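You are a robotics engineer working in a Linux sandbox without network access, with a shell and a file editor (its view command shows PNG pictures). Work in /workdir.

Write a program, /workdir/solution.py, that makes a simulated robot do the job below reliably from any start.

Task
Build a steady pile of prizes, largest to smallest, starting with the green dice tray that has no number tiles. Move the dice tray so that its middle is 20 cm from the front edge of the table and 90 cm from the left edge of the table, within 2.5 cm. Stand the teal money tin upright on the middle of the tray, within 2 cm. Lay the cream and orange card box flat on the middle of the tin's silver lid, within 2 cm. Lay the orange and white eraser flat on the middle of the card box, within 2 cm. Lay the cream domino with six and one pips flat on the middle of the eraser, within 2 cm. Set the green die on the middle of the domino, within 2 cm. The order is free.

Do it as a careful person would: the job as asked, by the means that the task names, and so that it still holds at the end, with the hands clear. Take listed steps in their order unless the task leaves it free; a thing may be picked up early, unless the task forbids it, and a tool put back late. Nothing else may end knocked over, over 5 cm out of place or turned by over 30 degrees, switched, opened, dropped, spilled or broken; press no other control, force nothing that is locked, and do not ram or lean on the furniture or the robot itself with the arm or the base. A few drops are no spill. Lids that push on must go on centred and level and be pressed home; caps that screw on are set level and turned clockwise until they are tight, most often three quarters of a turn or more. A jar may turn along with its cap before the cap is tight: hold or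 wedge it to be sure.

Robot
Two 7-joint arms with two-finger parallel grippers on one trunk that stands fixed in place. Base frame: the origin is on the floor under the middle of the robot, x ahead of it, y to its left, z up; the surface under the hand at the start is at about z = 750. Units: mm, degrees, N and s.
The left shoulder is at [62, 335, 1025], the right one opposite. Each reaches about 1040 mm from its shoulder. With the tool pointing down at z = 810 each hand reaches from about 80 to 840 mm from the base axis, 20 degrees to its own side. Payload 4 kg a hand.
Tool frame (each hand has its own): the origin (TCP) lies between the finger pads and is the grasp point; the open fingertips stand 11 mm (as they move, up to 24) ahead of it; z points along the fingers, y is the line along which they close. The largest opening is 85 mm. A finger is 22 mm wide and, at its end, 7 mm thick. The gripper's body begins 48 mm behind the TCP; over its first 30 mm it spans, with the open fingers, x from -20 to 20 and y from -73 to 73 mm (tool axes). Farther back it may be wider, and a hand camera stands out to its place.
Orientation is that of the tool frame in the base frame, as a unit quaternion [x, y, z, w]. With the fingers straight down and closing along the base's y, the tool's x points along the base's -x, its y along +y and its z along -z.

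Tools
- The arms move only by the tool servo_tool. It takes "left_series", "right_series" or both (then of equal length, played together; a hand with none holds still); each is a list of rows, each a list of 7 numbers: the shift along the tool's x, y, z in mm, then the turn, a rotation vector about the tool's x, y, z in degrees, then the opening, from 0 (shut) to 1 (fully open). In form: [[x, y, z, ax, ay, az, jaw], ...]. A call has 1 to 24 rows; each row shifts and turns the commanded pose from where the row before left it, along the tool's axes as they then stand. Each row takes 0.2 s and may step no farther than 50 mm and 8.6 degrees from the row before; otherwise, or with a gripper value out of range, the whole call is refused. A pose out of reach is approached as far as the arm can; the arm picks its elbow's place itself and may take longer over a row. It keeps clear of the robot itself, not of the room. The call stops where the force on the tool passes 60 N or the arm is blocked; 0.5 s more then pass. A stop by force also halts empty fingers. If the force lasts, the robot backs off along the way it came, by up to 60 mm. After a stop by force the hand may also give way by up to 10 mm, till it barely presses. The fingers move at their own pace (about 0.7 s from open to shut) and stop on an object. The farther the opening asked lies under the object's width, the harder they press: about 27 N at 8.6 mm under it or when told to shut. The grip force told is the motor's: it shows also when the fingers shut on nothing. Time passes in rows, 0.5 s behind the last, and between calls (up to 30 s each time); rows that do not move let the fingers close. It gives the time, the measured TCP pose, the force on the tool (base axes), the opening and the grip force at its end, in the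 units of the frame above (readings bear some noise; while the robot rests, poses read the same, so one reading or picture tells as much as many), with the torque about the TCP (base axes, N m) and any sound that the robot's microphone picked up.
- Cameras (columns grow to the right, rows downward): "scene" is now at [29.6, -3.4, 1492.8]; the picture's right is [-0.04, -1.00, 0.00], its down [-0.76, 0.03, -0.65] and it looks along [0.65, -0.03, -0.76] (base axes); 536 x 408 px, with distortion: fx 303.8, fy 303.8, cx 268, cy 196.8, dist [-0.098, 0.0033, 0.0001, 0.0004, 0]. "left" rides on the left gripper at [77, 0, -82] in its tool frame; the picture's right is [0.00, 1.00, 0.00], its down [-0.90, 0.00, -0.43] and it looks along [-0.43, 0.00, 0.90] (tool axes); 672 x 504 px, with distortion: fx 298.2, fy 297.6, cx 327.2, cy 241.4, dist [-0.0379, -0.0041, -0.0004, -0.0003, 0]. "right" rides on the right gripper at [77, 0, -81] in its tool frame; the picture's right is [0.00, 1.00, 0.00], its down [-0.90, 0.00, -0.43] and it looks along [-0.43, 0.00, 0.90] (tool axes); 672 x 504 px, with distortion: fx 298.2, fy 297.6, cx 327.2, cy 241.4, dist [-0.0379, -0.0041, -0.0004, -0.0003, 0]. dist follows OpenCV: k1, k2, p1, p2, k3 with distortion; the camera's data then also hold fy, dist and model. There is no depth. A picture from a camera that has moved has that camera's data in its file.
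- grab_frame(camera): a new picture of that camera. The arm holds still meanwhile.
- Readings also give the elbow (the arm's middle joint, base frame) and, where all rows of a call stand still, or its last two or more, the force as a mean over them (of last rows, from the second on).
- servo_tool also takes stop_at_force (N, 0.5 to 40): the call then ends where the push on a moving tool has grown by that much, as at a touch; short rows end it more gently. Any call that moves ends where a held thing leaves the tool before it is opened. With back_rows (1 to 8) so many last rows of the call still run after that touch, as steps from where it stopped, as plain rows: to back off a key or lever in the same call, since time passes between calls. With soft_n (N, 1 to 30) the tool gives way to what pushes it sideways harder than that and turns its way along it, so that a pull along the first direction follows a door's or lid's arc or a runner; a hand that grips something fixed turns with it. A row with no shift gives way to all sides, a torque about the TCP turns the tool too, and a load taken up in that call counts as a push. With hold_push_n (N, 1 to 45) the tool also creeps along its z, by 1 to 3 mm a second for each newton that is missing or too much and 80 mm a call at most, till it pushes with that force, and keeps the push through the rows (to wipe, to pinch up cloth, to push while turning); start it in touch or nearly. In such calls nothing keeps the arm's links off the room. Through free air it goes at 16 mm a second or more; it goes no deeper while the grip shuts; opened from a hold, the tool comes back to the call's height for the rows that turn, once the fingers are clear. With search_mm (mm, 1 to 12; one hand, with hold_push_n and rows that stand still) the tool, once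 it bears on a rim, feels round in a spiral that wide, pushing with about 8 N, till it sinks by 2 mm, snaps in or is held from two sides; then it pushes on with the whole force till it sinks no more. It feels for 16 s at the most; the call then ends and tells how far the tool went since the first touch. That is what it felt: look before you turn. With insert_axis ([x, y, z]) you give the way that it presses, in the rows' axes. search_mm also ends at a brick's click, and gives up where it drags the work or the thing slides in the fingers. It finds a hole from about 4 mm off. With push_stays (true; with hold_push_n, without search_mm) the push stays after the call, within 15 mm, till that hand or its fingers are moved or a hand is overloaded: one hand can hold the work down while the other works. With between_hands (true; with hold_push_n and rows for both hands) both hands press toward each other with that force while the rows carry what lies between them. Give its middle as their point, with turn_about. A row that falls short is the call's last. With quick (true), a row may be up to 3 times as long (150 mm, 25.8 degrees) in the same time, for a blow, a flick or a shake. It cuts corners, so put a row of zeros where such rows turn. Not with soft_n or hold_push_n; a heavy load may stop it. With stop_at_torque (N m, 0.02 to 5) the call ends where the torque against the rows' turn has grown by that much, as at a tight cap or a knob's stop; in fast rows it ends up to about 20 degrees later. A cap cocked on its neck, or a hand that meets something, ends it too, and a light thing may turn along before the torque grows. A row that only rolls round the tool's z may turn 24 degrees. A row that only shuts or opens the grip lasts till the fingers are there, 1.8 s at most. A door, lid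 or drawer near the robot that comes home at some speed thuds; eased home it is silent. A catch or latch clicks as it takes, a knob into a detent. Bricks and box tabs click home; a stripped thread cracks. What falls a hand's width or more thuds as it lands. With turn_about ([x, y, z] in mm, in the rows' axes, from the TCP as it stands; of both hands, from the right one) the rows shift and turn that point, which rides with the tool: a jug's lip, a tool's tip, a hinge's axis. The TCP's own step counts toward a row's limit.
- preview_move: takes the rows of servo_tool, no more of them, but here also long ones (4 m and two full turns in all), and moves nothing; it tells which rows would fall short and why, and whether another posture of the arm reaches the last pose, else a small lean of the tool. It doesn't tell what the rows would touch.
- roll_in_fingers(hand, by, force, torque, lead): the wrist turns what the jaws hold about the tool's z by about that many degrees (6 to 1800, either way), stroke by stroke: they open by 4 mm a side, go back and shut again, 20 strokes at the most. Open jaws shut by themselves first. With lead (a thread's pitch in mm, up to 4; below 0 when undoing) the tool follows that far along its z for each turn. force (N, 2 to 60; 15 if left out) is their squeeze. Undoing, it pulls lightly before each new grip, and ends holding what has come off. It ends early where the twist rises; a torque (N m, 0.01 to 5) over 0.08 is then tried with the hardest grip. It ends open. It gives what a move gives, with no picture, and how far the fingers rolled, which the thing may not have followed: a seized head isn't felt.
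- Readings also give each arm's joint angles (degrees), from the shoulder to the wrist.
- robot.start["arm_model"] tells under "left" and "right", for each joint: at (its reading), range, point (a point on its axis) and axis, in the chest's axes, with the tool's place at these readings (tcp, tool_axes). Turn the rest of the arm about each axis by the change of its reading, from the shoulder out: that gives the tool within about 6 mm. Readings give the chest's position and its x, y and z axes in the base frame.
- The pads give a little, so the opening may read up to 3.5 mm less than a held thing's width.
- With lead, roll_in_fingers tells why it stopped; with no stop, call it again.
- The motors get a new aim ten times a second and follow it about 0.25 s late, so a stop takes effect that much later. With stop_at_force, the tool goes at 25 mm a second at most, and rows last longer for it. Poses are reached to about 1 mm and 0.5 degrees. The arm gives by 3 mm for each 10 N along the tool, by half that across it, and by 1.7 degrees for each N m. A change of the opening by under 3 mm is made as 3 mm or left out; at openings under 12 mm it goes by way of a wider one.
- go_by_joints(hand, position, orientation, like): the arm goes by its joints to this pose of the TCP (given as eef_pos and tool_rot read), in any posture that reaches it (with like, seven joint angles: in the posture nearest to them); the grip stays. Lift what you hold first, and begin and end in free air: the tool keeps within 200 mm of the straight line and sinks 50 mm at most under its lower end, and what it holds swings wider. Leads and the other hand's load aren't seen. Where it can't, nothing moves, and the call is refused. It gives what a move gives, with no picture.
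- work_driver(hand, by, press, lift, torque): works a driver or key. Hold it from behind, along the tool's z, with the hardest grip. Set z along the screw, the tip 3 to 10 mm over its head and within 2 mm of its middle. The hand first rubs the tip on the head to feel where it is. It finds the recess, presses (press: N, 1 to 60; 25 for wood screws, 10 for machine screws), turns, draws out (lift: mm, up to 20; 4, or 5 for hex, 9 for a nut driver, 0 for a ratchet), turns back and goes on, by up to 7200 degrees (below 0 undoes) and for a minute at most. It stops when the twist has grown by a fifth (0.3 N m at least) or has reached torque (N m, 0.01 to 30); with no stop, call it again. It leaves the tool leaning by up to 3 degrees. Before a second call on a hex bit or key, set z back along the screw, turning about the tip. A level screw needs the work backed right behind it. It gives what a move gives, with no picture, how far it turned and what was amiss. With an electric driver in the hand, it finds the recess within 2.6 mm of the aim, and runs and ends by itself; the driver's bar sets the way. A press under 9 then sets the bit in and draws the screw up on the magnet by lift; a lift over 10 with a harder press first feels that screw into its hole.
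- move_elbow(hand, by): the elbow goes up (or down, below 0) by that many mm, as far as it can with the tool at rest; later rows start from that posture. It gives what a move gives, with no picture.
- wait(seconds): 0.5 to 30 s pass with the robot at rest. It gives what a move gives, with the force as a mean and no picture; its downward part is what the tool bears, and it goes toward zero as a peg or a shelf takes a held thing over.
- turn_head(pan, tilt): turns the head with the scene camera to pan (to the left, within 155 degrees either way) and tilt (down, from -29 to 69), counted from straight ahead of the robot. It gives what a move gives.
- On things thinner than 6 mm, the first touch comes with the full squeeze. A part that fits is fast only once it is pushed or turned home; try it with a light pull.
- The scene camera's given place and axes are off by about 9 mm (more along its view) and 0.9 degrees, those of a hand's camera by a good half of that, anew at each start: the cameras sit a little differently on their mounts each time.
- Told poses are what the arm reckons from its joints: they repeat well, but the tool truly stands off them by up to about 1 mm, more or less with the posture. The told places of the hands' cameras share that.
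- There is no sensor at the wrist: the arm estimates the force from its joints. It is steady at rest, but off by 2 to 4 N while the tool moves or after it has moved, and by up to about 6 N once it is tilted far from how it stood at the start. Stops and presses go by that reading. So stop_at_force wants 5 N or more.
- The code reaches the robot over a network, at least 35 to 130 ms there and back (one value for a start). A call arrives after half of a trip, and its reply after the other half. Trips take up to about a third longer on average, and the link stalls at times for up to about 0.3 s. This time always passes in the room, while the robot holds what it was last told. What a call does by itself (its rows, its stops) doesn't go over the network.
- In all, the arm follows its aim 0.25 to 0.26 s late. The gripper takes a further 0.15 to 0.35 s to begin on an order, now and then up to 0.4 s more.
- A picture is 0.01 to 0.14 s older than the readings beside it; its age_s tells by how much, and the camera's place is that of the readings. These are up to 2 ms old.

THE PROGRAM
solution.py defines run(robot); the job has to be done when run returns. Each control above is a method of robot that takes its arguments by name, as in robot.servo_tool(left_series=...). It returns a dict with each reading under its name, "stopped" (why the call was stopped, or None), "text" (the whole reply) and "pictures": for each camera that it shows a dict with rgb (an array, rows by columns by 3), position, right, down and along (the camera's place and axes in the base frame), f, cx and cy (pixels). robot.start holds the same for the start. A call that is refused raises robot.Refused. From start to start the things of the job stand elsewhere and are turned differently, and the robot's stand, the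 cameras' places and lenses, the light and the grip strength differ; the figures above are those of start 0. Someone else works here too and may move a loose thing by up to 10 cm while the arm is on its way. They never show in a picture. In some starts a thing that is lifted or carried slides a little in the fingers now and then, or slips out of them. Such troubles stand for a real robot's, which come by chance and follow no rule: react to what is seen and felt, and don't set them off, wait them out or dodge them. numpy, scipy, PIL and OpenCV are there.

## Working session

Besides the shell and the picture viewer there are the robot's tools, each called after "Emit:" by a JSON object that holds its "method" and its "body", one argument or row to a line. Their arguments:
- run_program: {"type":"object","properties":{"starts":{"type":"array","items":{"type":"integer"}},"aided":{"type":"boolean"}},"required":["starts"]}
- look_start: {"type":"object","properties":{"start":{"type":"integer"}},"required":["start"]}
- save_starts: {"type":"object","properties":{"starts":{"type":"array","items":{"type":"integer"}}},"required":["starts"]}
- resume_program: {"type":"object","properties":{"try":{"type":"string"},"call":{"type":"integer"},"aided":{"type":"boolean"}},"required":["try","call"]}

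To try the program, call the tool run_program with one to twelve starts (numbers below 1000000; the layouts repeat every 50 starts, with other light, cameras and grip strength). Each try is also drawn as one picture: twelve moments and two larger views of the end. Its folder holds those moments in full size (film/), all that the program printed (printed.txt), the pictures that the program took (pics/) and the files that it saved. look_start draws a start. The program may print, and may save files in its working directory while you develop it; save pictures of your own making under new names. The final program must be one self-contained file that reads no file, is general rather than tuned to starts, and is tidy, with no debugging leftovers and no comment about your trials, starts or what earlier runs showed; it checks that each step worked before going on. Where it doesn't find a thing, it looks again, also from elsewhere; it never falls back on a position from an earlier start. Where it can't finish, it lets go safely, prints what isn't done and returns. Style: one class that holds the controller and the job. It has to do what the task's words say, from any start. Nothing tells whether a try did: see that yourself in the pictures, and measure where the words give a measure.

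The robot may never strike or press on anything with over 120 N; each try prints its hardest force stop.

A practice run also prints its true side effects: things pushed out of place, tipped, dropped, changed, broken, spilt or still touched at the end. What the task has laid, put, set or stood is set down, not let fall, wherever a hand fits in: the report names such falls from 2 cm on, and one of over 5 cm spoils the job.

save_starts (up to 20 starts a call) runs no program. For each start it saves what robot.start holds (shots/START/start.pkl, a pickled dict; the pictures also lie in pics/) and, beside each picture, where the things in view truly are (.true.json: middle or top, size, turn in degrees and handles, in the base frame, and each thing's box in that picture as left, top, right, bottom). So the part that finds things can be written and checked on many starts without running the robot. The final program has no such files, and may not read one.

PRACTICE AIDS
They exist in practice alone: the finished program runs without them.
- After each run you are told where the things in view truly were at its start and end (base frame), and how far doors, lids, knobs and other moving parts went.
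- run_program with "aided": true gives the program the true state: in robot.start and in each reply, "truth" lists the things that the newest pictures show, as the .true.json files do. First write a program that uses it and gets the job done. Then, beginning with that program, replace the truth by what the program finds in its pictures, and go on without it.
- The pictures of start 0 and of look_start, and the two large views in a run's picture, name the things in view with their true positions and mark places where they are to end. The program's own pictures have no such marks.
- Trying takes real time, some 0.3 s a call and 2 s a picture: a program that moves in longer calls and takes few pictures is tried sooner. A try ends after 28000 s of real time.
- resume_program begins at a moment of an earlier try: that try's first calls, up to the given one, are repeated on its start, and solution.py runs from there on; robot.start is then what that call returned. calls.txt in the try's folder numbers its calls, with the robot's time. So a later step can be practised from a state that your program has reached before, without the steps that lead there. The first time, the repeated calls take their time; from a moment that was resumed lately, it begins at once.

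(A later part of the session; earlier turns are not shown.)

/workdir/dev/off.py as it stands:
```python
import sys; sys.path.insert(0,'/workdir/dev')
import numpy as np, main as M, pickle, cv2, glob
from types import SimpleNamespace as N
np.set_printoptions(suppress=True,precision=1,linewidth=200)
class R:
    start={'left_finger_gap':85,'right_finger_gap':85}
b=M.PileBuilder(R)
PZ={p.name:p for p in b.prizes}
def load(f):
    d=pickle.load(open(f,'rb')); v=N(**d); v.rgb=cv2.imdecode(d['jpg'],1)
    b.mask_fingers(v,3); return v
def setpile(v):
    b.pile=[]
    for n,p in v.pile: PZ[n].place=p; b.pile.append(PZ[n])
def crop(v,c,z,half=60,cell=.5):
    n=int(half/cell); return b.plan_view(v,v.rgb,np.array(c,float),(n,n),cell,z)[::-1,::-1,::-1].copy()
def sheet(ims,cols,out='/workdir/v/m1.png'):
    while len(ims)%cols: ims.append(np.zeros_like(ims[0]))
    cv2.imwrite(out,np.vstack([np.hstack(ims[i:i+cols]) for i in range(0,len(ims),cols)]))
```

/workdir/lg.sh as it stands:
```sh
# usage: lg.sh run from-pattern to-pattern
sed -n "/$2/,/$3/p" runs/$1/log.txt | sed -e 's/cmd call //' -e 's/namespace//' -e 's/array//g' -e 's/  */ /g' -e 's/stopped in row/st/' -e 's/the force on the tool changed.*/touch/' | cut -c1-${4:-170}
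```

Emit:
{"method": "run_program", "body": {
  "starts": [22,16,3,104,105,106,107,108,110,111,112,113],
  "aided": true
}}

```text
start 22: the program ran to its end; ended at 204 s after 167 calls; force stops 0; side effects: none; picture: runs/013_start22/film.png
truly, at the start (base frame, mm): dice tray middle [490.0, 138.0, 769.0], turned -90.0 degrees; table front top [565.0, 0.0, 750.0], turned -90.0 degrees; money tin middle [618.0, -450.0, 793.0], turned -90.0 degrees; dice tray top [490.0, 138.0, 756.0], turned -92.0 degrees; card box middle [867.0, -307.0, 760.0], turned -90.0 degrees; money tin lid middle [618.0, -450.0, 835.0], turned -90.0 degrees; eraser middle [804.0, 100.0, 756.0], turned -90.0 degrees; domino middle [766.0, 177.0, 754.0], turned -90.0 degrees; green die middle [947.0, -65.0, 758.0], turned 170.0 degrees; card box tongue middle [816.0, -307.0, 769.0], turned to -7.1 degrees (shut 0.0, open 95.0); card box flap middle [815.0, -307.0, 758.0], turned to 38.8 degrees (shut 0.0, open 90.0); card box left tab middle [821.0, -279.0, 760.0], turned to 80.0 degrees (shut 90.0, open 95.0); dice tower middle [630.0, -660.0, 865.0], turned -90.0 degrees; paper drawer middle [628.0, -550.0, 643.0], slid to 0.0 (shut 0.0, open 300.0)
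truly, at the end (base frame, mm): dice tray middle [490.0, 138.0, 769.0], turned -90.0 degrees; table front top [565.0, 0.0, 750.0], turned -90.0 degrees; money tin middle [618.0, -450.0, 793.0], turned -90.0 degrees; dice tray top [490.0, 138.0, 756.0], turned -92.0 degrees; card box middle [867.0, -307.0, 760.0], turned -90.0 degrees; money tin lid middle [618.0, -450.0, 835.0], turned -90.0 degrees; eraser middle [804.0, 100.0, 756.0], turned -90.0 degrees; domino middle [766.0, 177.0, 754.0], turned -90.0 degrees; dice tower middle [630.0, -660.0, 865.0], turned -90.0 degrees
truly, parts that move: card box tongue turns from 0 (shut) to 95 (open) degrees: -7.1 at the start, -7.1 to -7.1 on the way, -7.1 at the end; card box flap turns from 0 (shut) to 90 (open) degrees: 38.8 at the start, 38.8 to 38.8 on the way, 38.8 at the end; card box left tab turns from 90 (shut) to 95 (open) degrees: 80 at the start, 80 to 80 on the way, 80 at the end; paper drawer slides from 0 (shut) to 300 (open) mm: 0 at the start, 0 to 0 on the way, 0 at the end; dice drawer slides from 0 (shut) to 300 (open) mm: 0 at the start, 0 to 0 on the way, 0 at the end; folded card leaf turns from -50 (shut) to 120 (open) degrees: 0.6 at the start, 0.6 to 0.6 on the way, 0.6 at the end
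Stopped: the dice tray could not be set in its place. Not piled up: dice tray, money tin, card box, eraser, domino, green die.
miss dice tray v14; pickfail dice tray; miss dice tray v16; pickfail dice tray; miss dice tray v18; pickfail dice tray; miss dice tray v20; pickfail dice tray; miss dice tray v22; pickfail dice tray; miss dice tray v24; pickfail dice tray; miss dice tray v26; pickfail dice tray; miss dice tray v28; pickfail dice tray; miss dice tray v30; pickfail dice tray; miss dice tray v32; pickfail dice tray

start 16: the program ran to its end; ended at 303 s after 236 calls; force stops 0; side effects: none; picture: runs/013_start16/film.png
truly, at the start (base frame, mm): dice tray middle [541.0, 231.0, 769.0], turned -90.0 degrees; table front top [465.0, 50.0, 750.0], turned -90.0 degrees; money tin middle [418.0, -332.0, 793.0], turned -90.0 degrees; dice tray top [541.0, 231.0, 756.0], turned -92.0 degrees; card box middle [873.0, -254.0, 760.0], turned -90.0 degrees; money tin lid middle [418.0, -332.0, 835.0], turned -90.0 degrees; eraser middle [945.0, 154.0, 756.0], turned -90.0 degrees; domino middle [721.0, 154.0, 754.0], turned -90.0 degrees; green die middle [656.0, -172.0, 758.0], turned -141.0 degrees; folded card leaf middle [801.0, 203.0, 764.0], turned to 0.6 degrees (shut -50.0, open 120.0); pen cap middle [800.0, 174.0, 756.0], turned 77.0 degrees; card box tongue middle [822.0, -254.0, 769.0], turned to -7.1 degrees (shut 0.0, open 95.0); card box flap middle [821.0, -254.0, 758.0], turned to 38.8 degrees (shut 0.0, open 90.0); black sketch pen middle [809.0, 231.0, 755.0], turned 77.0 degrees; folded card middle [808.0, 201.0, 750.0], turned -104.0 degrees; card box left tab middle [827.0, -226.0, 760.0], turned to 80.0 degrees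 (shut 90.0, open 95.0)
truly, at the end (base frame, mm): dice tray middle [541.0, 231.0, 769.0], turned -90.0 degrees; table front top [465.0, 50.0, 750.0], turned -90.0 degrees; money tin middle [418.0, -332.0, 793.0], turned -90.0 degrees; dice tray top [541.0, 231.0, 756.0], turned -92.0 degrees; card box middle [873.0, -254.0, 760.0], turned -90.0 degrees; money tin lid middle [418.0, -332.0, 835.0], turned -90.0 degrees; eraser middle [945.0, 154.0, 756.0], turned -90.0 degrees; domino middle [721.0, 154.0, 754.0], turned -90.0 degrees; green die middle [656.0, -172.0, 758.0], turned -141.0 degrees; dice tower middle [530.0, -610.0, 865.0], turned -90.0 degrees; score pad middle [450.0, -762.0, 754.0], turned -93.0 degrees
truly, parts that move: folded card leaf turns from -50 (shut) to 120 (open) degrees: 0.6 at the start, 0.6 to 0.6 on the way, 0.6 at the end; card box tongue turns from 0 (shut) to 95 (open) degrees: -7.1 at the start, -7.1 to -7.1 on the way, -7.1 at the end; card box flap turns from 0 (shut) to 90 (open) degrees: 38.8 at the start, 38.8 to 38.8 on the way, 38.8 at the end; card box left tab turns from 90 (shut) to 95 (open) degrees: 80 at the start, 80 to 80 on the way, 80 at the end; dice cage turns from 0 (shut) to 180 (open) degrees: 0 at the start, 0 to 0 on the way, 0 at the end; number nine tile turns from 0 (shut) to 118 (open) degrees: -0 at the start, -0 to -0 on the way, -0 at the end; number eight tile turns from 0 (shut) to 118 (open) degrees: -0 at the start, -0 to -0 on the way, -0 at the end; number seven tile turns from 0 (shut) to 118 (open) degrees: -0 at the start, -0 to -0 on the way, -0 at the end
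Stopped: the dice tray could not be set in its place. Not piled up: dice tray, money tin, card box, eraser, domino, green die.
miss dice tray v15; pickfail dice tray; miss dice tray v18; pickfail dice tray; miss dice tray v21; pickfail dice tray; miss dice tray v24; pickfail dice tray; miss dice tray v27; pickfail dice tray; miss dice tray v30; pickfail dice tray; miss dice tray v33; pickfail dice tray; miss dice tray v36; pickfail dice tray; miss dice tray v39; pickfail dice tray; miss dice tray v42; pickfail dice tray

start 3: the program ran to its end; ended at 297 s after 237 calls; force stops 0; side effects: none; picture: runs/013_start3/film.png
truly, at the start (base frame, mm): dice tray middle [520.0, 284.0, 769.0], turned -90.0 degrees; table front top [515.0, -50.0, 750.0], turned -90.0 degrees; money tin middle [589.0, -352.0, 793.0], turned -90.0 degrees; dice tray top [520.0, 284.0, 756.0], turned -92.0 degrees; card box middle [724.0, -252.0, 760.0], turned -90.0 degrees; money tin lid middle [589.0, -352.0, 835.0], turned -90.0 degrees; eraser middle [852.0, -208.0, 756.0], turned -90.0 degrees; domino middle [946.0, 171.0, 754.0], turned -90.0 degrees; green die middle [895.0, -163.0, 758.0], turned 0.0 degrees; card box tongue middle [673.0, -252.0, 769.0], turned to -7.1 degrees (shut 0.0, open 95.0); card box flap middle [672.0, -252.0, 758.0], turned to 38.8 degrees (shut 0.0, open 90.0); card box left tab middle [678.0, -224.0, 760.0], turned to 80.0 degrees (shut 90.0, open 95.0); folded card leaf middle [851.0, 103.0, 764.0], turned to 0.6 degrees (shut -50.0, open 120.0); black sketch pen middle [859.0, 131.0, 755.0], turned 77.0 degrees; pen cap middle [850.0, 74.0, 756.0], turned 77.0 degrees
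truly, at the end (base frame, mm): dice tray middle [520.0, 284.0, 769.0], turned -90.0 degrees; table front top [515.0, -50.0, 750.0], turned -90.0 degrees; money tin middle [589.0, -352.0, 793.0], turned -90.0 degrees; dice tray top [520.0, 284.0, 756.0], turned -92.0 degrees; card box middle [724.0, -252.0, 760.0], turned -90.0 degrees; money tin lid middle [589.0, -352.0, 835.0], turned -90.0 degrees; eraser middle [852.0, -208.0, 756.0], turned -90.0 degrees; domino middle [946.0, 171.0, 754.0], turned -90.0 degrees; green die middle [895.0, -163.0, 758.0], turned 0.0 degrees; dice tower middle [580.0, -710.0, 865.0], turned -90.0 degrees
truly, parts that move: card box tongue turns from 0 (shut) to 95 (open) degrees: -7.1 at the start, -7.1 to -7.1 on the way, -7.1 at the end; card box flap turns from 0 (shut) to 90 (open) degrees: 38.8 at the start, 38.8 to 38.8 on the way, 38.8 at the end; card box left tab turns from 90 (shut) to 95 (open) degrees: 80 at the start, 80 to 80 on the way, 80 at the end; folded card leaf turns from -50 (shut) to 120 (open) degrees: 0.6 at the start, 0.6 to 0.6 on the way, 0.6 at the end; dice cage turns from 0 (shut) to 180 (open) degrees: 0 at the start, 0 to 0 on the way, 0 at the end; number nine tile turns from 0 (shut) to 118 (open) degrees: -0 at the start, -0 to -0 on the way, -0 at the end; number eight tile turns from 0 (shut) to 118 (open) degrees: -0 at the start, -0 to -0 on the way, -0 at the end; dice drawer slides from 0 (shut) to 300 (open) mm: 0 at the start, 0 to 0 on the way, 0 at the end
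Stopped: the dice tray could not be set in its place. Not piled up: dice tray, money tin, card box, eraser, domino, green die.
miss dice tray v15; pickfail dice tray; miss dice tray v18; pickfail dice tray; miss dice tray v21; pickfail dice tray; miss dice tray v24; pickfail dice tray; miss dice tray v27; pickfail dice tray; miss dice tray v30; pickfail dice tray; miss dice tray v33; pickfail dice tray; miss dice tray v36; pickfail dice tray; miss dice tray v39; pickfail dice tray; miss dice tray v42; pickfail dice tray

start 104: the program ran to its end; ended at 259 s after 201 calls; force stops 0; side effects: none; picture: runs/013_start104/film.png
truly, at the start (base frame, mm): dice tray middle [536.0, 350.0, 769.0], turned -90.0 degrees; table front top [515.0, 0.0, 750.0], turned -90.0 degrees; money tin middle [426.0, -206.0, 793.0], turned -90.0 degrees; dice tray top [536.0, 350.0, 756.0], turned -92.0 degrees; card box middle [793.0, -410.0, 760.0], turned -90.0 degrees; money tin lid middle [426.0, -206.0, 835.0], turned -90.0 degrees; eraser middle [939.0, 157.0, 756.0], turned -90.0 degrees; domino middle [729.0, 325.0, 754.0], turned -90.0 degrees; green die middle [696.0, -163.0, 758.0], turned 85.0 degrees; card box tongue middle [742.0, -410.0, 769.0], turned to -7.1 degrees (shut 0.0, open 95.0); card box left tab middle [747.0, -382.0, 760.0], turned to 80.0 degrees (shut 90.0, open 95.0); card box flap middle [741.0, -410.0, 758.0], turned to 38.8 degrees (shut 0.0, open 90.0)
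truly, at the end (base frame, mm): dice tray middle [478.0, 348.0, 769.0], turned -90.0 degrees; table front top [515.0, 0.0, 750.0], turned -90.0 degrees; money tin middle [426.0, -206.0, 793.0], turned -90.0 degrees; dice tray top [478.0, 348.0, 756.0], turned -92.0 degrees; card box middle [793.0, -410.0, 760.0], turned -90.0 degrees; money tin lid middle [426.0, -206.0, 835.0], turned -90.0 degrees; eraser middle [939.0, 157.0, 756.0], turned -90.0 degrees; domino middle [729.0, 325.0, 754.0], turned -90.0 degrees; green die middle [696.0, -163.0, 758.0], turned 85.0 degrees; dice tower middle [580.0, -660.0, 865.0], turned -90.0 degrees
truly, parts that move: card box tongue turns from 0 (shut) to 95 (open) degrees: -7.1 at the start, -7.1 to -7.1 on the way, -7.1 at the end; card box left tab turns from 90 (shut) to 95 (open) degrees: 80 at the start, 80 to 80 on the way, 80 at the end; card box flap turns from 0 (shut) to 90 (open) degrees: 38.8 at the start, 38.8 to 38.8 on the way, 38.8 at the end; dice cage turns from 0 (shut) to 180 (open) degrees: 0 at the start, 0 to 0 on the way, 0 at the end; number nine tile turns from 0 (shut) to 118 (open) degrees: -0 at the start, -0 to -0 on the way, -0 at the end; number eight tile turns from 0 (shut) to 118 (open) degrees: -0 at the start, -0 to -0 on the way, -0 at the end; dice drawer slides from 0 (shut) to 300 (open) mm: 0 at the start, 0 to 0 on the way, 0 at the end; folded card leaf turns from -50 (shut) to 120 (open) degrees: 0.6 at the start, 0.6 to 0.6 on the way, 0.6 at the end
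Stopped: the dice tray could not be set in its place. Not piled up: dice tray, money tin, card box, eraser, domino, green die.
miss dice tray v14; pickfail dice tray; miss dice tray v17; pickfail dice tray; miss dice tray v20; pickfail dice tray; pickfail dice tray; pickfail dice tray; miss dice tray v27; pickfail dice tray; pickfail dice tray; pickfail dice tray; miss dice tray v34; pickfail dice tray; miss dice tray v37; pickfail dice tray

start 105: the program ran to its end; ended at 262 s after 194 calls; force stops 0; side effects: none; picture: runs/013_start105/film.png
truly, at the start (base frame, mm): dice tray middle [442.0, 478.0, 769.0], turned -90.0 degrees; table front top [465.0, 50.0, 750.0], turned -90.0 degrees; money tin middle [385.0, -233.0, 793.0], turned -90.0 degrees; dice tray top [442.0, 478.0, 756.0], turned -92.0 degrees; card box middle [597.0, -273.0, 760.0], turned -90.0 degrees; money tin lid middle [385.0, -233.0, 835.0], turned -90.0 degrees; eraser middle [792.0, -63.0, 756.0], turned -90.0 degrees; domino middle [924.0, 191.0, 754.0], turned -90.0 degrees; green die middle [669.0, -152.0, 758.0], turned 45.0 degrees; card box tongue middle [546.0, -273.0, 769.0], turned to -7.1 degrees (shut 0.0, open 95.0); card box left tab middle [551.0, -245.0, 760.0], turned to 80.0 degrees (shut 90.0, open 95.0); card box flap middle [545.0, -273.0, 758.0], turned to 38.8 degrees (shut 0.0, open 90.0)
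truly, at the end (base frame, mm): dice tray middle [442.0, 478.0, 769.0], turned -90.0 degrees; table front top [465.0, 50.0, 750.0], turned -90.0 degrees; money tin middle [385.0, -233.0, 793.0], turned -90.0 degrees; dice tray top [442.0, 478.0, 756.0], turned -92.0 degrees; card box middle [597.0, -273.0, 760.0], turned -90.0 degrees; money tin lid middle [385.0, -233.0, 835.0], turned -90.0 degrees; eraser middle [792.0, -63.0, 756.0], turned -90.0 degrees; domino middle [924.0, 191.0, 754.0], turned -90.0 degrees; green die middle [669.0, -152.0, 758.0], turned 45.0 degrees; dice tower middle [530.0, -610.0, 865.0], turned -90.0 degrees; card box tongue middle [546.0, -273.0, 769.0], turned to -7.1 degrees (shut 0.0, open 95.0); card box flap middle [545.0, -273.0, 758.0], turned to 38.8 degrees (shut 0.0, open 90.0); score pad middle [450.0, -762.0, 754.0], turned -93.0 degrees
truly, parts that move: card box tongue turns from 0 (shut) to 95 (open) degrees: -7.1 at the start, -7.1 to -7.1 on the way, -7.1 at the end; card box left tab turns from 90 (shut) to 95 (open) degrees: 80 at the start, 80 to 80 on the way, 80 at the end; card box flap turns from 0 (shut) to 90 (open) degrees: 38.8 at the start, 38.8 to 38.8 on the way, 38.8 at the end; dice cage turns from 0 (shut) to 180 (open) degrees: 0 at the start, 0 to 0 on the way, 0 at the end; number nine tile turns from 0 (shut) to 118 (open) degrees: -0 at the start, -0 to -0 on the way, -0 at the end; number eight tile turns from 0 (shut) to 118 (open) degrees: -0 at the start, -0 to -0 on the way, -0 at the end; folded card leaf turns from -50 (shut) to 120 (open) degrees: 0.6 at the start, 0.6 to 0.6 on the way, 0.6 at the end; dice drawer slides from 0 (shut) to 300 (open) mm: 0 at the start, 0 to 0 on the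 way, 0 at the end
Stopped: the dice tray could not be set in its place. Not piled up: dice tray, money tin, card box, eraser, domino, green die.
pickfail dice tray; pickfail dice tray; pickfail dice tray; miss dice tray v21; pickfail dice tray; miss dice tray v24; pickfail dice tray; pickfail dice tray; miss dice tray v29; pickfail dice tray; miss dice tray v32; pickfail dice tray; pickfail dice tray; pickfail dice tray

start 106: the program ran to its end; ended at 225 s after 180 calls; force stops 0; side effects: none; picture: runs/013_start106/film.png
truly, at the start (base frame, mm): dice tray middle [538.0, 219.0, 769.0], turned -90.0 degrees; table front top [515.0, -50.0, 750.0], turned -90.0 degrees; money tin middle [475.0, -352.0, 793.0], turned -90.0 degrees; dice tray top [538.0, 219.0, 756.0], turned -92.0 degrees; card box middle [700.0, -221.0, 760.0], turned -90.0 degrees; money tin lid middle [475.0, -352.0, 835.0], turned -90.0 degrees; eraser middle [670.0, 134.0, 756.0], turned -90.0 degrees; domino middle [723.0, 265.0, 754.0], turned -90.0 degrees; green die middle [893.0, -377.0, 758.0], turned -67.0 degrees; card box tongue middle [649.0, -221.0, 769.0], turned to -7.1 degrees (shut 0.0, open 95.0); card box flap middle [648.0, -221.0, 758.0], turned to 38.8 degrees (shut 0.0, open 90.0); card box left tab middle [654.0, -193.0, 760.0], turned to 80.0 degrees (shut 90.0, open 95.0); folded card leaf middle [851.0, 103.0, 764.0], turned to 0.6 degrees (shut -50.0, open 120.0); black sketch pen middle [859.0, 131.0, 755.0], turned 77.0 degrees; pen cap middle [850.0, 74.0, 756.0], turned 77.0 degrees
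truly, at the end (base frame, mm): dice tray middle [538.0, 219.0, 769.0], turned -90.0 degrees; table front top [515.0, -50.0, 750.0], turned -90.0 degrees; money tin middle [475.0, -352.0, 793.0], turned -90.0 degrees; dice tray top [538.0, 219.0, 756.0], turned -92.0 degrees; card box middle [700.0, -221.0, 760.0], turned -90.0 degrees; money tin lid middle [475.0, -352.0, 835.0], turned -90.0 degrees; eraser middle [670.0, 134.0, 756.0], turned -90.0 degrees; domino middle [723.0, 265.0, 754.0], turned -90.0 degrees; green die middle [893.0, -377.0, 758.0], turned -67.0 degrees; dice tower middle [580.0, -710.0, 865.0], turned -90.0 degrees
truly, parts that move: card box tongue turns from 0 (shut) to 95 (open) degrees: -7.1 at the start, -7.1 to -7.1 on the way, -7.1 at the end; card box flap turns from 0 (shut) to 90 (open) degrees: 38.8 at the start, 38.8 to 38.8 on the way, 38.8 at the end; card box left tab turns from 90 (shut) to 95 (open) degrees: 80 at the start, 80 to 80 on the way, 80 at the end; folded card leaf turns from -50 (shut) to 120 (open) degrees: 0.6 at the start, 0.6 to 0.6 on the way, 0.6 at the end; card box right tab turns from 90 (shut) to 95 (open) degrees: 80 at the start, 80 to 80 on the way, 80 at the end; dice cage turns from 0 (shut) to 180 (open) degrees: 0 at the start, 0 to 0 on the way, 0 at the end; number nine tile turns from 0 (shut) to 118 (open) degrees: -0 at the start, -0 to -0 on the way, -0 at the end; number eight tile turns from 0 (shut) to 118 (open) degrees: -0 at the start, -0 to -0 on the way, -0 at the end
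Stopped: the dice tray could not be set in its place. Not piled up: dice tray, money tin, card box, eraser, domino, green die.
miss dice tray v14; pickfail dice tray; miss dice tray v16; pickfail dice tray; miss dice tray v18; pickfail dice tray; miss dice tray v20; pickfail dice tray; miss dice tray v23; pickfail dice tray; miss dice tray v26; pickfail dice tray; miss dice tray v28; pickfail dice tray; miss dice tray v30; pickfail dice tray; miss dice tray v32; pickfail dice tray; miss dice tray v34; pickfail dice tray

start 107: the program ran to its end; ended at 304 s after 236 calls; force stops 0; side effects: none; picture: runs/013_start107/film.png
truly, at the start (base frame, mm): dice tray middle [470.0, 318.0, 769.0], turned -90.0 degrees; table front top [465.0, 0.0, 750.0], turned -90.0 degrees; money tin middle [453.0, -198.0, 793.0], turned -90.0 degrees; dice tray top [470.0, 318.0, 756.0], turned -92.0 degrees; card box middle [790.0, -174.0, 760.0], turned -90.0 degrees; money tin lid middle [453.0, -198.0, 835.0], turned -90.0 degrees; eraser middle [710.0, 56.0, 756.0], turned -90.0 degrees; domino middle [846.0, 297.0, 754.0], turned -90.0 degrees; green die middle [752.0, -332.0, 758.0], turned -62.0 degrees; card box tongue middle [739.0, -174.0, 769.0], turned to -7.1 degrees (shut 0.0, open 95.0); card box flap middle [738.0, -174.0, 758.0], turned to 38.8 degrees (shut 0.0, open 90.0); card box left tab middle [744.0, -146.0, 760.0], turned to 80.0 degrees (shut 90.0, open 95.0); folded card leaf middle [801.0, 153.0, 764.0], turned to 0.6 degrees (shut -50.0, open 120.0); pen cap middle [800.0, 124.0, 756.0], turned 77.0 degrees; black sketch pen middle [809.0, 181.0, 755.0], turned 77.0 degrees; folded card middle [808.0, 151.0, 750.0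], turned -104.0 degrees
truly, at the end (base frame, mm): dice tray middle [470.0, 318.0, 769.0], turned -90.0 degrees; table front top [465.0, 0.0, 750.0], turned -90.0 degrees; money tin middle [453.0, -198.0, 793.0], turned -90.0 degrees; dice tray top [470.0, 318.0, 756.0], turned -92.0 degrees; card box middle [790.0, -174.0, 760.0], turned -90.0 degrees; money tin lid middle [453.0, -198.0, 835.0], turned -90.0 degrees; eraser middle [710.0, 56.0, 756.0], turned -90.0 degrees; domino middle [846.0, 297.0, 754.0], turned -90.0 degrees; green die middle [752.0, -332.0, 758.0], turned -62.0 degrees; dice tower middle [530.0, -660.0, 865.0], turned -90.0 degrees; white die middle [635.0, 645.0, 758.0], turned -40.0 degrees
truly, parts that move: card box tongue turns from 0 (shut) to 95 (open) degrees: -7.1 at the start, -7.1 to -7.1 on the way, -7.1 at the end; card box flap turns from 0 (shut) to 90 (open) degrees: 38.8 at the start, 38.8 to 38.8 on the way, 38.8 at the end; card box left tab turns from 90 (shut) to 95 (open) degrees: 80 at the start, 80 to 80 on the way, 80 at the end; folded card leaf turns from -50 (shut) to 120 (open) degrees: 0.6 at the start, 0.6 to 0.6 on the way, 0.6 at the end; dice cage turns from 0 (shut) to 180 (open) degrees: 0 at the start, 0 to 0 on the way, 0 at the end; number nine tile turns from 0 (shut) to 118 (open) degrees: -0 at the start, -0 to -0 on the way, -0 at the end; number eight tile turns from 0 (shut) to 118 (open) degrees: -0 at the start, -0 to -0 on the way, -0 at the end; number seven tile turns from 0 (shut) to 118 (open) degrees: -0 at the start, -0 to -0 on the way, -0 at the end
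Stopped: the dice tray could not be set in its place. Not piled up: dice tray, money tin, card box, eraser, domino, green die.
miss dice tray v15; pickfail dice tray; miss dice tray v18; pickfail dice tray; miss dice tray v21; pickfail dice tray; miss dice tray v24; pickfail dice tray; miss dice tray v27; pickfail dice tray; miss dice tray v30; pickfail dice tray; miss dice tray v33; pickfail dice tray; miss dice tray v36; pickfail dice tray; miss dice tray v39; pickfail dice tray; miss dice tray v42; pickfail dice tray

start 108: the program ran to its end; ended at 218 s after 166 calls; force stops 0; side effects: none; picture: runs/013_start108/film.png
truly, at the start (base frame, mm): dice tray middle [550.0, 421.0, 769.0], turned -90.0 degrees; table front top [515.0, 50.0, 750.0], turned -90.0 degrees; money tin middle [457.0, -179.0, 793.0], turned -90.0 degrees; dice tray top [550.0, 421.0, 756.0], turned -92.0 degrees; card box middle [731.0, -151.0, 760.0], turned -90.0 degrees; money tin lid middle [457.0, -179.0, 835.0], turned -90.0 degrees; eraser middle [817.0, -37.0, 756.0], turned -90.0 degrees; domino middle [819.0, 248.0, 754.0], turned -90.0 degrees; green die middle [916.0, -199.0, 758.0], turned -19.0 degrees; card box tongue middle [681.0, -151.0, 769.0], turned to -7.1 degrees (shut 0.0, open 95.0); card box flap middle [679.0, -151.0, 758.0], turned to 38.8 degrees (shut 0.0, open 90.0); card box left tab middle [685.0, -123.0, 760.0], turned to 80.0 degrees (shut 90.0, open 95.0)
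truly, at the end (base frame, mm): dice tray middle [550.0, 421.0, 769.0], turned -90.0 degrees; table front top [515.0, 50.0, 750.0], turned -90.0 degrees; money tin middle [457.0, -179.0, 793.0], turned -90.0 degrees; dice tray top [550.0, 421.0, 756.0], turned -92.0 degrees; card box middle [731.0, -151.0, 760.0], turned -90.0 degrees; money tin lid middle [457.0, -179.0, 835.0], turned -90.0 degrees; eraser middle [817.0, -37.0, 756.0], turned -90.0 degrees; domino middle [819.0, 248.0, 754.0], turned -90.0 degrees; green die middle [916.0, -199.0, 758.0], turned -19.0 degrees; dice tower middle [580.0, -610.0, 865.0], turned -90.0 degrees
truly, parts that move: card box tongue turns from 0 (shut) to 95 (open) degrees: -7.1 at the start, -7.1 to -7.1 on the way, -7.1 at the end; card box flap turns from 0 (shut) to 90 (open) degrees: 38.8 at the start, 38.8 to 38.8 on the way, 38.8 at the end; card box left tab turns from 90 (shut) to 95 (open) degrees: 80 at the start, 80 to 80 on the way, 80 at the end; dice cage turns from 0 (shut) to 180 (open) degrees: 0 at the start, 0 to 0 on the way, 0 at the end; card box right tab turns from 90 (shut) to 95 (open) degrees: 80 at the start, 80 to 80 on the way, 80 at the end; folded card leaf turns from -50 (shut) to 120 (open) degrees: 0.6 at the start, 0.6 to 0.6 on the way, 0.6 at the end; number nine tile turns from 0 (shut) to 118 (open) degrees: -0 at the start, -0 to -0 on the way, -0 at the end; dice drawer slides from 0 (shut) to 300 (open) mm: 0 at the start, 0 to 0 on the way, 0 at the end
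Stopped: the dice tray could not be set in its place. Not piled up: dice tray, money tin, card box, eraser, domino, green die.
miss dice tray v14; pickfail dice tray; miss dice tray v16; pickfail dice tray; miss dice tray v18; pickfail dice tray; miss dice tray v20; pickfail dice tray; miss dice tray v22; pickfail dice tray; miss dice tray v24; pickfail dice tray; miss dice tray v26; pickfail dice tray; miss dice tray v28; pickfail dice tray; miss dice tray v30; pickfail dice tray; miss dice tray v32; pickfail dice tray

start 110: the program ran to its end; ended at 322 s after 236 calls; force stops 0; side effects: none; picture: runs/013_start110/film.png
truly, at the start (base frame, mm): dice tray middle [421.0, 547.0, 769.0], turned -90.0 degrees; table front top [465.0, 50.0, 750.0], turned -90.0 degrees; money tin middle [488.0, -403.0, 793.0], turned -90.0 degrees; dice tray top [421.0, 547.0, 756.0], turned -92.0 degrees; card box middle [772.0, -84.0, 760.0], turned -90.0 degrees; money tin lid middle [488.0, -403.0, 835.0], turned -90.0 degrees; eraser middle [666.0, 176.0, 756.0], turned -90.0 degrees; domino middle [749.0, 367.0, 754.0], turned -90.0 degrees; green die middle [795.0, -243.0, 758.0], turned -64.0 degrees; card box tongue middle [722.0, -84.0, 769.0], turned to -7.1 degrees (shut 0.0, open 95.0); folded card leaf middle [801.0, 203.0, 764.0], turned to 0.6 degrees (shut -50.0, open 120.0); pen cap middle [800.0, 174.0, 756.0], turned 77.0 degrees; black sketch pen middle [809.0, 231.0, 755.0], turned 77.0 degrees; folded card middle [808.0, 201.0, 750.0], turned -104.0 degrees; blue die middle [812.0, 58.0, 759.0], turned -86.0 degrees; blue die middle [811.0, 77.0, 759.0], turned -83.0 degrees
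truly, at the end (base frame, mm): dice tray middle [421.0, 547.0, 769.0], turned -90.0 degrees; table front top [465.0, 50.0, 750.0], turned -90.0 degrees; money tin middle [488.0, -403.0, 793.0], turned -90.0 degrees; dice tray top [421.0, 547.0, 756.0], turned -92.0 degrees; card box middle [772.0, -84.0, 760.0], turned -90.0 degrees; money tin lid middle [488.0, -403.0, 835.0], turned -90.0 degrees; eraser middle [666.0, 176.0, 756.0], turned -90.0 degrees; domino middle [749.0, 367.0, 754.0], turned -90.0 degrees; green die middle [795.0, -243.0, 758.0], turned -64.0 degrees; dice tower middle [530.0, -610.0, 865.0], turned -90.0 degrees; score pad middle [450.0, -762.0, 754.0], turned -93.0 degrees
truly, parts that move: card box tongue turns from 0 (shut) to 95 (open) degrees: -7.1 at the start, -7.1 to -7.1 on the way, -7.1 at the end; folded card leaf turns from -50 (shut) to 120 (open) degrees: 0.6 at the start, 0.6 to 0.6 on the way, 0.6 at the end; dice cage turns from 0 (shut) to 180 (open) degrees: 0 at the start, 0 to 0 on the way, 0 at the end; card box flap turns from 0 (shut) to 90 (open) degrees: 38.8 at the start, 38.8 to 38.8 on the way, 38.8 at the end; number nine tile turns from 0 (shut) to 118 (open) degrees: -0 at the start, -0 to -0 on the way, -0 at the end; dice drawer slides from 0 (shut) to 300 (open) mm: 0 at the start, 0 to 0 on the way, 0 at the end
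Stopped: the dice tray could not be set in its place. Not piled up: dice tray, money tin, card box, eraser, domino, green die.
miss dice tray v15; pickfail dice tray; miss dice tray v18; pickfail dice tray; miss dice tray v21; pickfail dice tray; miss dice tray v24; pickfail dice tray; miss dice tray v27; pickfail dice tray; miss dice tray v30; pickfail dice tray; miss dice tray v33; pickfail dice tray; miss dice tray v36; pickfail dice tray; miss dice tray v39; pickfail dice tray; miss dice tray v42; pickfail dice tray

start 111: the program ran to its end; ended at 296 s after 236 calls; force stops 0; side effects: none; picture: runs/013_start111/film.png
truly, at the start (base frame, mm): dice tray middle [594.0, 301.0, 769.0], turned -90.0 degrees; table front top [465.0, 0.0, 750.0], turned -90.0 degrees; money tin middle [595.0, -183.0, 793.0], turned -90.0 degrees; dice tray top [594.0, 301.0, 756.0], turned -92.0 degrees; card box middle [739.0, -421.0, 760.0], turned -90.0 degrees; money tin lid middle [595.0, -183.0, 835.0], turned -90.0 degrees; eraser middle [864.0, 121.0, 756.0], turned -90.0 degrees; domino middle [748.0, 269.0, 754.0], turned -90.0 degrees; green die middle [804.0, -344.0, 758.0], turned -9.0 degrees; card box tongue middle [688.0, -421.0, 769.0], turned to -7.1 degrees (shut 0.0, open 95.0); folded card leaf middle [801.0, 153.0, 764.0], turned to 0.6 degrees (shut -50.0, open 120.0); pen cap middle [800.0, 124.0, 756.0], turned 77.0 degrees; black sketch pen middle [809.0, 181.0, 755.0], turned 77.0 degrees; folded card middle [808.0, 151.0, 750.0], turned -104.0 degrees; blue die middle [811.0, 27.0, 759.0], turned -83.0 degrees; blue die middle [812.0, 8.0, 759.0], turned -86.0 degrees
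truly, at the end (base frame, mm): dice tray middle [594.0, 301.0, 769.0], turned -90.0 degrees; table front top [465.0, 0.0, 750.0], turned -90.0 degrees; money tin middle [595.0, -183.0, 793.0], turned -90.0 degrees; dice tray top [594.0, 301.0, 756.0], turned -92.0 degrees; card box middle [739.0, -421.0, 760.0], turned -90.0 degrees; money tin lid middle [595.0, -183.0, 835.0], turned -90.0 degrees; eraser middle [864.0, 121.0, 756.0], turned -90.0 degrees; domino middle [748.0, 269.0, 754.0], turned -90.0 degrees; green die middle [804.0, -344.0, 758.0], turned -9.0 degrees; dice tower middle [530.0, -660.0, 865.0], turned -90.0 degrees; card box tongue middle [688.0, -421.0, 769.0], turned to -7.1 degrees (shut 0.0, open 95.0); white die middle [635.0, 645.0, 758.0], turned -40.0 degrees
truly, parts that move: card box tongue turns from 0 (shut) to 95 (open) degrees: -7.1 at the start, -7.1 to -7.1 on the way, -7.1 at the end; folded card leaf turns from -50 (shut) to 120 (open) degrees: 0.6 at the start, 0.6 to 0.6 on the way, 0.6 at the end; dice cage turns from 0 (shut) to 180 (open) degrees: 0 at the start, 0 to 0 on the way, 0 at the end; card box flap turns from 0 (shut) to 90 (open) degrees: 38.8 at the start, 38.8 to 38.8 on the way, 38.8 at the end; number nine tile turns from 0 (shut) to 118 (open) degrees: -0 at the start, -0 to -0 on the way, -0 at the end; number eight tile turns from 0 (shut) to 118 (open) degrees: -0 at the start, -0 to -0 on the way, -0 at the end; number seven tile turns from 0 (shut) to 118 (open) degrees: -0 at the start, -0 to -0 on the way, -0 at the end; dice drawer slides from 0 (shut) to 300 (open) mm: 0 at the start, 0 to 0 on the way, 0 at the end
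Stopped: the dice tray could not be set in its place. Not piled up: dice tray, money tin, card box, eraser, domino, green die.
miss dice tray v15; pickfail dice tray; miss dice tray v18; pickfail dice tray; miss dice tray v21; pickfail dice tray; miss dice tray v24; pickfail dice tray; miss dice tray v27; pickfail dice tray; miss dice tray v30; pickfail dice tray; miss dice tray v33; pickfail dice tray; miss dice tray v36; pickfail dice tray; miss dice tray v39; pickfail dice tray; miss dice tray v42; pickfail dice tray

start 112: the program ran to its end; ended at 297 s after 236 calls; force stops 0; side effects: none; picture: runs/013_start112/film.png
truly, at the start (base frame, mm): dice tray middle [545.0, 172.0, 769.0], turned -90.0 degrees; table front top [465.0, -50.0, 750.0], turned -90.0 degrees; money tin middle [400.0, -420.0, 793.0], turned -90.0 degrees; dice tray top [545.0, 172.0, 756.0], turned -92.0 degrees; card box middle [605.0, -298.0, 760.0], turned -90.0 degrees; money tin lid middle [400.0, -420.0, 835.0], turned -90.0 degrees; eraser middle [662.0, -223.0, 756.0], turned -90.0 degrees; domino middle [800.0, 241.0, 754.0], turned -90.0 degrees; green die middle [782.0, -409.0, 758.0], turned 29.0 degrees; card box tongue middle [554.0, -298.0, 769.0], turned to -7.1 degrees (shut 0.0, open 95.0); card box flap middle [553.0, -298.0, 758.0], turned to 38.8 degrees (shut 0.0, open 90.0); card box left tab middle [559.0, -270.0, 760.0], turned to 80.0 degrees (shut 90.0, open 95.0); dice tower middle [530.0, -710.0, 865.0], turned -90.0 degrees
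truly, at the end (base frame, mm): dice tray middle [545.0, 172.0, 769.0], turned -90.0 degrees; table front top [465.0, -50.0, 750.0], turned -90.0 degrees; money tin middle [400.0, -420.0, 793.0], turned -90.0 degrees; dice tray top [545.0, 172.0, 756.0], turned -92.0 degrees; card box middle [605.0, -298.0, 760.0], turned -90.0 degrees; money tin lid middle [400.0, -420.0, 835.0], turned -90.0 degrees; eraser middle [662.0, -223.0, 756.0], turned -90.0 degrees; domino middle [800.0, 241.0, 754.0], turned -90.0 degrees; green die middle [782.0, -409.0, 758.0], turned 29.0 degrees; dice tower middle [530.0, -710.0, 865.0], turned -90.0 degrees; card box tongue middle [554.0, -298.0, 769.0], turned to -7.1 degrees (shut 0.0, open 95.0); card box flap middle [553.0, -298.0, 758.0], turned to 38.8 degrees (shut 0.0, open 90.0); white die middle [635.0, 595.0, 758.0], turned -40.0 degrees; white die middle [600.0, 650.0, 758.0], turned -78.0 degrees
truly, parts that move: card box tongue turns from 0 (shut) to 95 (open) degrees: -7.1 at the start, -7.1 to -7.1 on the way, -7.1 at the end; card box flap turns from 0 (shut) to 90 (open) degrees: 38.8 at the start, 38.8 to 38.8 on the way, 38.8 at the end; card box left tab turns from 90 (shut) to 95 (open) degrees: 80 at the start, 80 to 80 on the way, 80 at the end; dice cage turns from 0 (shut) to 180 (open) degrees: 0 at the start, 0 to 0 on the way, 0 at the end; number nine tile turns from 0 (shut) to 118 (open) degrees: -0 at the start, -0 to -0 on the way, -0 at the end; number eight tile turns from 0 (shut) to 118 (open) degrees: -0 at the start, -0 to -0 on the way, -0 at the end; number seven tile turns from 0 (shut) to 118 (open) degrees: -0 at the start, -0 to -0 on the way, -0 at the end; folded card leaf turns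 from -50 (shut) to 120 (open) degrees: 0.6 at the start, 0.6 to 0.6 on the way, 0.6 at the end
Stopped: the dice tray could not be set in its place. Not piled up: dice tray, money tin, card box, eraser, domino, green die.
miss dice tray v15; pickfail dice tray; miss dice tray v18; pickfail dice tray; miss dice tray v21; pickfail dice tray; miss dice tray v24; pickfail dice tray; miss dice tray v27; pickfail dice tray; miss dice tray v30; pickfail dice tray; miss dice tray v33; pickfail dice tray; miss dice tray v36; pickfail dice tray; miss dice tray v39; pickfail dice tray; miss dice tray v42; pickfail dice tray

start 113: the program ran to its end; ended at 309 s after 236 calls; force stops 0; side effects: none; picture: runs/013_start113/film.png
truly, at the start (base frame, mm): dice tray middle [468.0, 505.0, 769.0], turned -90.0 degrees; table front top [465.0, 0.0, 750.0], turned -90.0 degrees; money tin middle [395.0, -334.0, 793.0], turned -90.0 degrees; dice tray top [468.0, 505.0, 756.0], turned -92.0 degrees; card box middle [745.0, -316.0, 760.0], turned -90.0 degrees; money tin lid middle [395.0, -334.0, 835.0], turned -90.0 degrees; eraser middle [666.0, -76.0, 756.0], turned -90.0 degrees; domino middle [751.0, 113.0, 754.0], turned -90.0 degrees; green die middle [845.0, -126.0, 758.0], turned -167.0 degrees; card box tongue middle [694.0, -316.0, 769.0], turned to -7.1 degrees (shut 0.0, open 95.0); card box left tab middle [699.0, -288.0, 760.0], turned to 80.0 degrees (shut 90.0, open 95.0); folded card leaf middle [801.0, 153.0, 764.0], turned to 0.6 degrees (shut -50.0, open 120.0); pen cap middle [800.0, 124.0, 756.0], turned 77.0 degrees; black sketch pen middle [809.0, 181.0, 755.0], turned 77.0 degrees; folded card middle [808.0, 151.0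, 750.0], turned -104.0 degrees
truly, at the end (base frame, mm): dice tray middle [468.0, 505.0, 769.0], turned -90.0 degrees; table front top [465.0, 0.0, 750.0], turned -90.0 degrees; money tin middle [395.0, -334.0, 793.0], turned -90.0 degrees; dice tray top [468.0, 505.0, 756.0], turned -92.0 degrees; card box middle [745.0, -316.0, 760.0], turned -90.0 degrees; money tin lid middle [395.0, -334.0, 835.0], turned -90.0 degrees; eraser middle [666.0, -76.0, 756.0], turned -90.0 degrees; domino middle [751.0, 113.0, 754.0], turned -90.0 degrees; dice tower middle [530.0, -660.0, 865.0], turned -90.0 degrees; white die middle [635.0, 645.0, 758.0], turned -40.0 degrees
truly, parts that move: card box tongue turns from 0 (shut) to 95 (open) degrees: -7.1 at the start, -7.1 to -7.1 on the way, -7.1 at the end; card box left tab turns from 90 (shut) to 95 (open) degrees: 80 at the start, 80 to 80 on the way, 80 at the end; folded card leaf turns from -50 (shut) to 120 (open) degrees: 0.6 at the start, 0.6 to 0.6 on the way, 0.6 at the end; dice cage turns from 0 (shut) to 180 (open) degrees: 0 at the start, 0 to 0 on the way, 0 at the end; card box flap turns from 0 (shut) to 90 (open) degrees: 38.8 at the start, 38.8 to 38.8 on the way, 38.8 at the end; number nine tile turns from 0 (shut) to 118 (open) degrees: -0 at the start, -0 to -0 on the way, -0 at the end; number eight tile turns from 0 (shut) to 118 (open) degrees: -0 at the start, -0 to -0 on the way, -0 at the end; number seven tile turns from 0 (shut) to 118 (open) degrees: -0 at the start, -0 to -0 on the way, -0 at the end
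Stopped: the dice tray could not be set in its place. Not piled up: dice tray, money tin, card box, eraser, domino, green die.
miss dice tray v15; pickfail dice tray; miss dice tray v18; pickfail dice tray; miss dice tray v21; pickfail dice tray; miss dice tray v24; pickfail dice tray; miss dice tray v27; pickfail dice tray; miss dice tray v30; pickfail dice tray; miss dice tray v33; pickfail dice tray; miss dice tray v36; pickfail dice tray; miss dice tray v39; pickfail dice tray; miss dice tray v42; pickfail dice tray
```

```bash
cd /workdir && grep -h 'spot dice tray' runs/013_start{22,16,104,105}/log.txt | awk 'NR%8<3' | cut -c1-150 | head -12; sh lg.sh 013_start104 'spot dice tray v 1[6-9]' 'spot dice tray v 23' 130 | grep -v '^ left [0-9] \[.*gap 8' | head -20; python3 - <<'E'
import sys; sys.path.insert(0,'dev')
from off import *
ims=[]
for r,n in [(22,13),(22,14),(16,14),(16,15),(105,14),(105,15),(105,16),(104,14)]:
    v=load(f'runs/013_start{r}/v{n:03d}.pkl'); c=v.T['dice tray']['centre']
    ims.append(crop(v,c[:2],788,170,1.1))
sheet(ims,4)
E
```

```text
spot dice tray v 13 [488.6 138.6 750.    0. ] [(0.87, 750)] err [-1.4  0.6  0. ] ([490.0, 138.0, 769.0], 0)
spot dice tray v 14 None [(0.65, 750)] err None ([490.0, 138.0, 769.0], 0)
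spot dice tray v 20 None [(0.66, 750)] err None ([490.0, 138.0, 769.0], 0)
spot dice tray v 21 [488.6 138.6 750.    0. ] [(0.88, 750)] err [-1.4  0.6  0. ] ([490.0, 138.0, 769.0], 0)
spot dice tray v 22 None [(0.66, 750)] err None ([490.0, 138.0, 769.0], 0)
spot dice tray v 28 None [(0.66, 750)] err None ([490.0, 138.0, 769.0], 0)
spot dice tray v 29 [488.6 138.6 750.    0. ] [(0.87, 750)] err [-1.4  0.6  0. ] ([490.0, 138.0, 769.0], 0)
spot dice tray v 30 None [(0.66, 750)] err None ([490.0, 138.0, 769.0], 0)
spot dice tray v 15 None [(0.51, 750)] err None ([541.0, 231.0, 769.0], 0)
spot dice tray v 16 [540.9 230.2 750.    0. ] [(0.89, 750)] err [-0.1 -0.8  0. ] ([541.0, 231.0, 769.0], 0)
spot dice tray v 17 [542.2 248.9 750.    0. ] [(0.69, 750)] err [ 1.2 17.9  0. ] ([541.0, 231.0, 769.0], 0)
spot dice tray v 23 [542.2 248.9 750.    0. ] [(0.69, 750)] err [ 1.2 17.9  0. ] ([541.0, 231.0, 769.0], 0)
spot dice tray v 16 [490. 364.5 750. 0. ] [(0.68, 750)] err [12. 16.5 0. ] ([478.0, 348.0, 769.0], 0)
 left 1 [479.5 462.3 865.3] F [-1.2, 0.9, -1.2] gap 32.3 0.1 q [-36 33 -28 102 20 49 0] t 91.2 
 left 10 8 [489.6 479.3 824.6] F [-0.8, -0.2, 0.7] gap 32.3 0.1 q [-37 39 -26 102 23 45 -1] t 93.8 
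spot dice tray v 17 None [(0.61, 750)] err None ([478.0, 348.0, 769.0], 0)
 left 1 [489.4 479.2 824.7] F [-0.9, -0.2, 0.7] gap 32.3 0.0 q [-37 39 -26 102 23 45 -2] t 96.4 
 left 7 [489.1 479. 884.5] F [-0.8, -1.7, -0.3] gap 32.3 0.1 q [-38 33 -29 98 19 54 2] t 98.4 
pick dice tray False
spot dice tray v 18 [478. 347.2 750. 0. ] [(0.83, 750)] err [-0. -0.8 0. ] ([478.0, 348.0, 769.0], 0)
grasp dice tray left (0, 115, 0, 8) yaw 0 tilt 0 gap 32 cost 34 [478. 347.2 750. 0. ] [566. 3. 750. 0.]
spot dice tray v 19 [488.7 364.5 750. 0. ] [(0.68, 750)] err [10.7 16.5 0. ] ([478.0, 348.0, 769.0], 0)
 left 1 [477.8 461.8 864.4] F [-0.2, 0.3, -0.2] gap 32.3 0.0 q [-36 33 -28 103 20 49 -1] t 114.8 
 left 9 8 [488.8 480.6 824.9] F [-0.3, 1.2, -0.1] gap 32.3 0.1 q [-37 39 -26 102 22 45 0] t 117.2 
spot dice tray v 20 None [(0.61, 750)] err None ([478.0, 348.0, 769.0], 0)
 left 1 [488.6 480.4 825. ] F [-0.3, 1.2, -0.1] gap 32.3 0.1 q [-37 39 -26 102 22 45 0] t 119.7 
 left 7 [488.1 479.7 885.1] F [-2.5, -0.1, 0.4] gap 32.3 0.1 q [-39 33 -30 98 19 54 2] t 121.7 
pick dice tray False
spot dice tray v 21 [478. 347.2 750. 0. ] [(0.83, 750)] err [-0. -0.8 0. ] ([478.0, 348.0, 769.0], 0)
grasp dice tray left (0, 115, 0, 8) yaw 0 tilt 0 gap 32 cost 34 [478. 347.2 750. 0. ] [566. 3. 750. 0.]
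spot dice tray v 22 [490. 364.5 750. 0. ] [(0.68, 750)] err [12. 16.5 0. ] ([478.0, 348.0, 769.0], 0)
pick dice tray False
```

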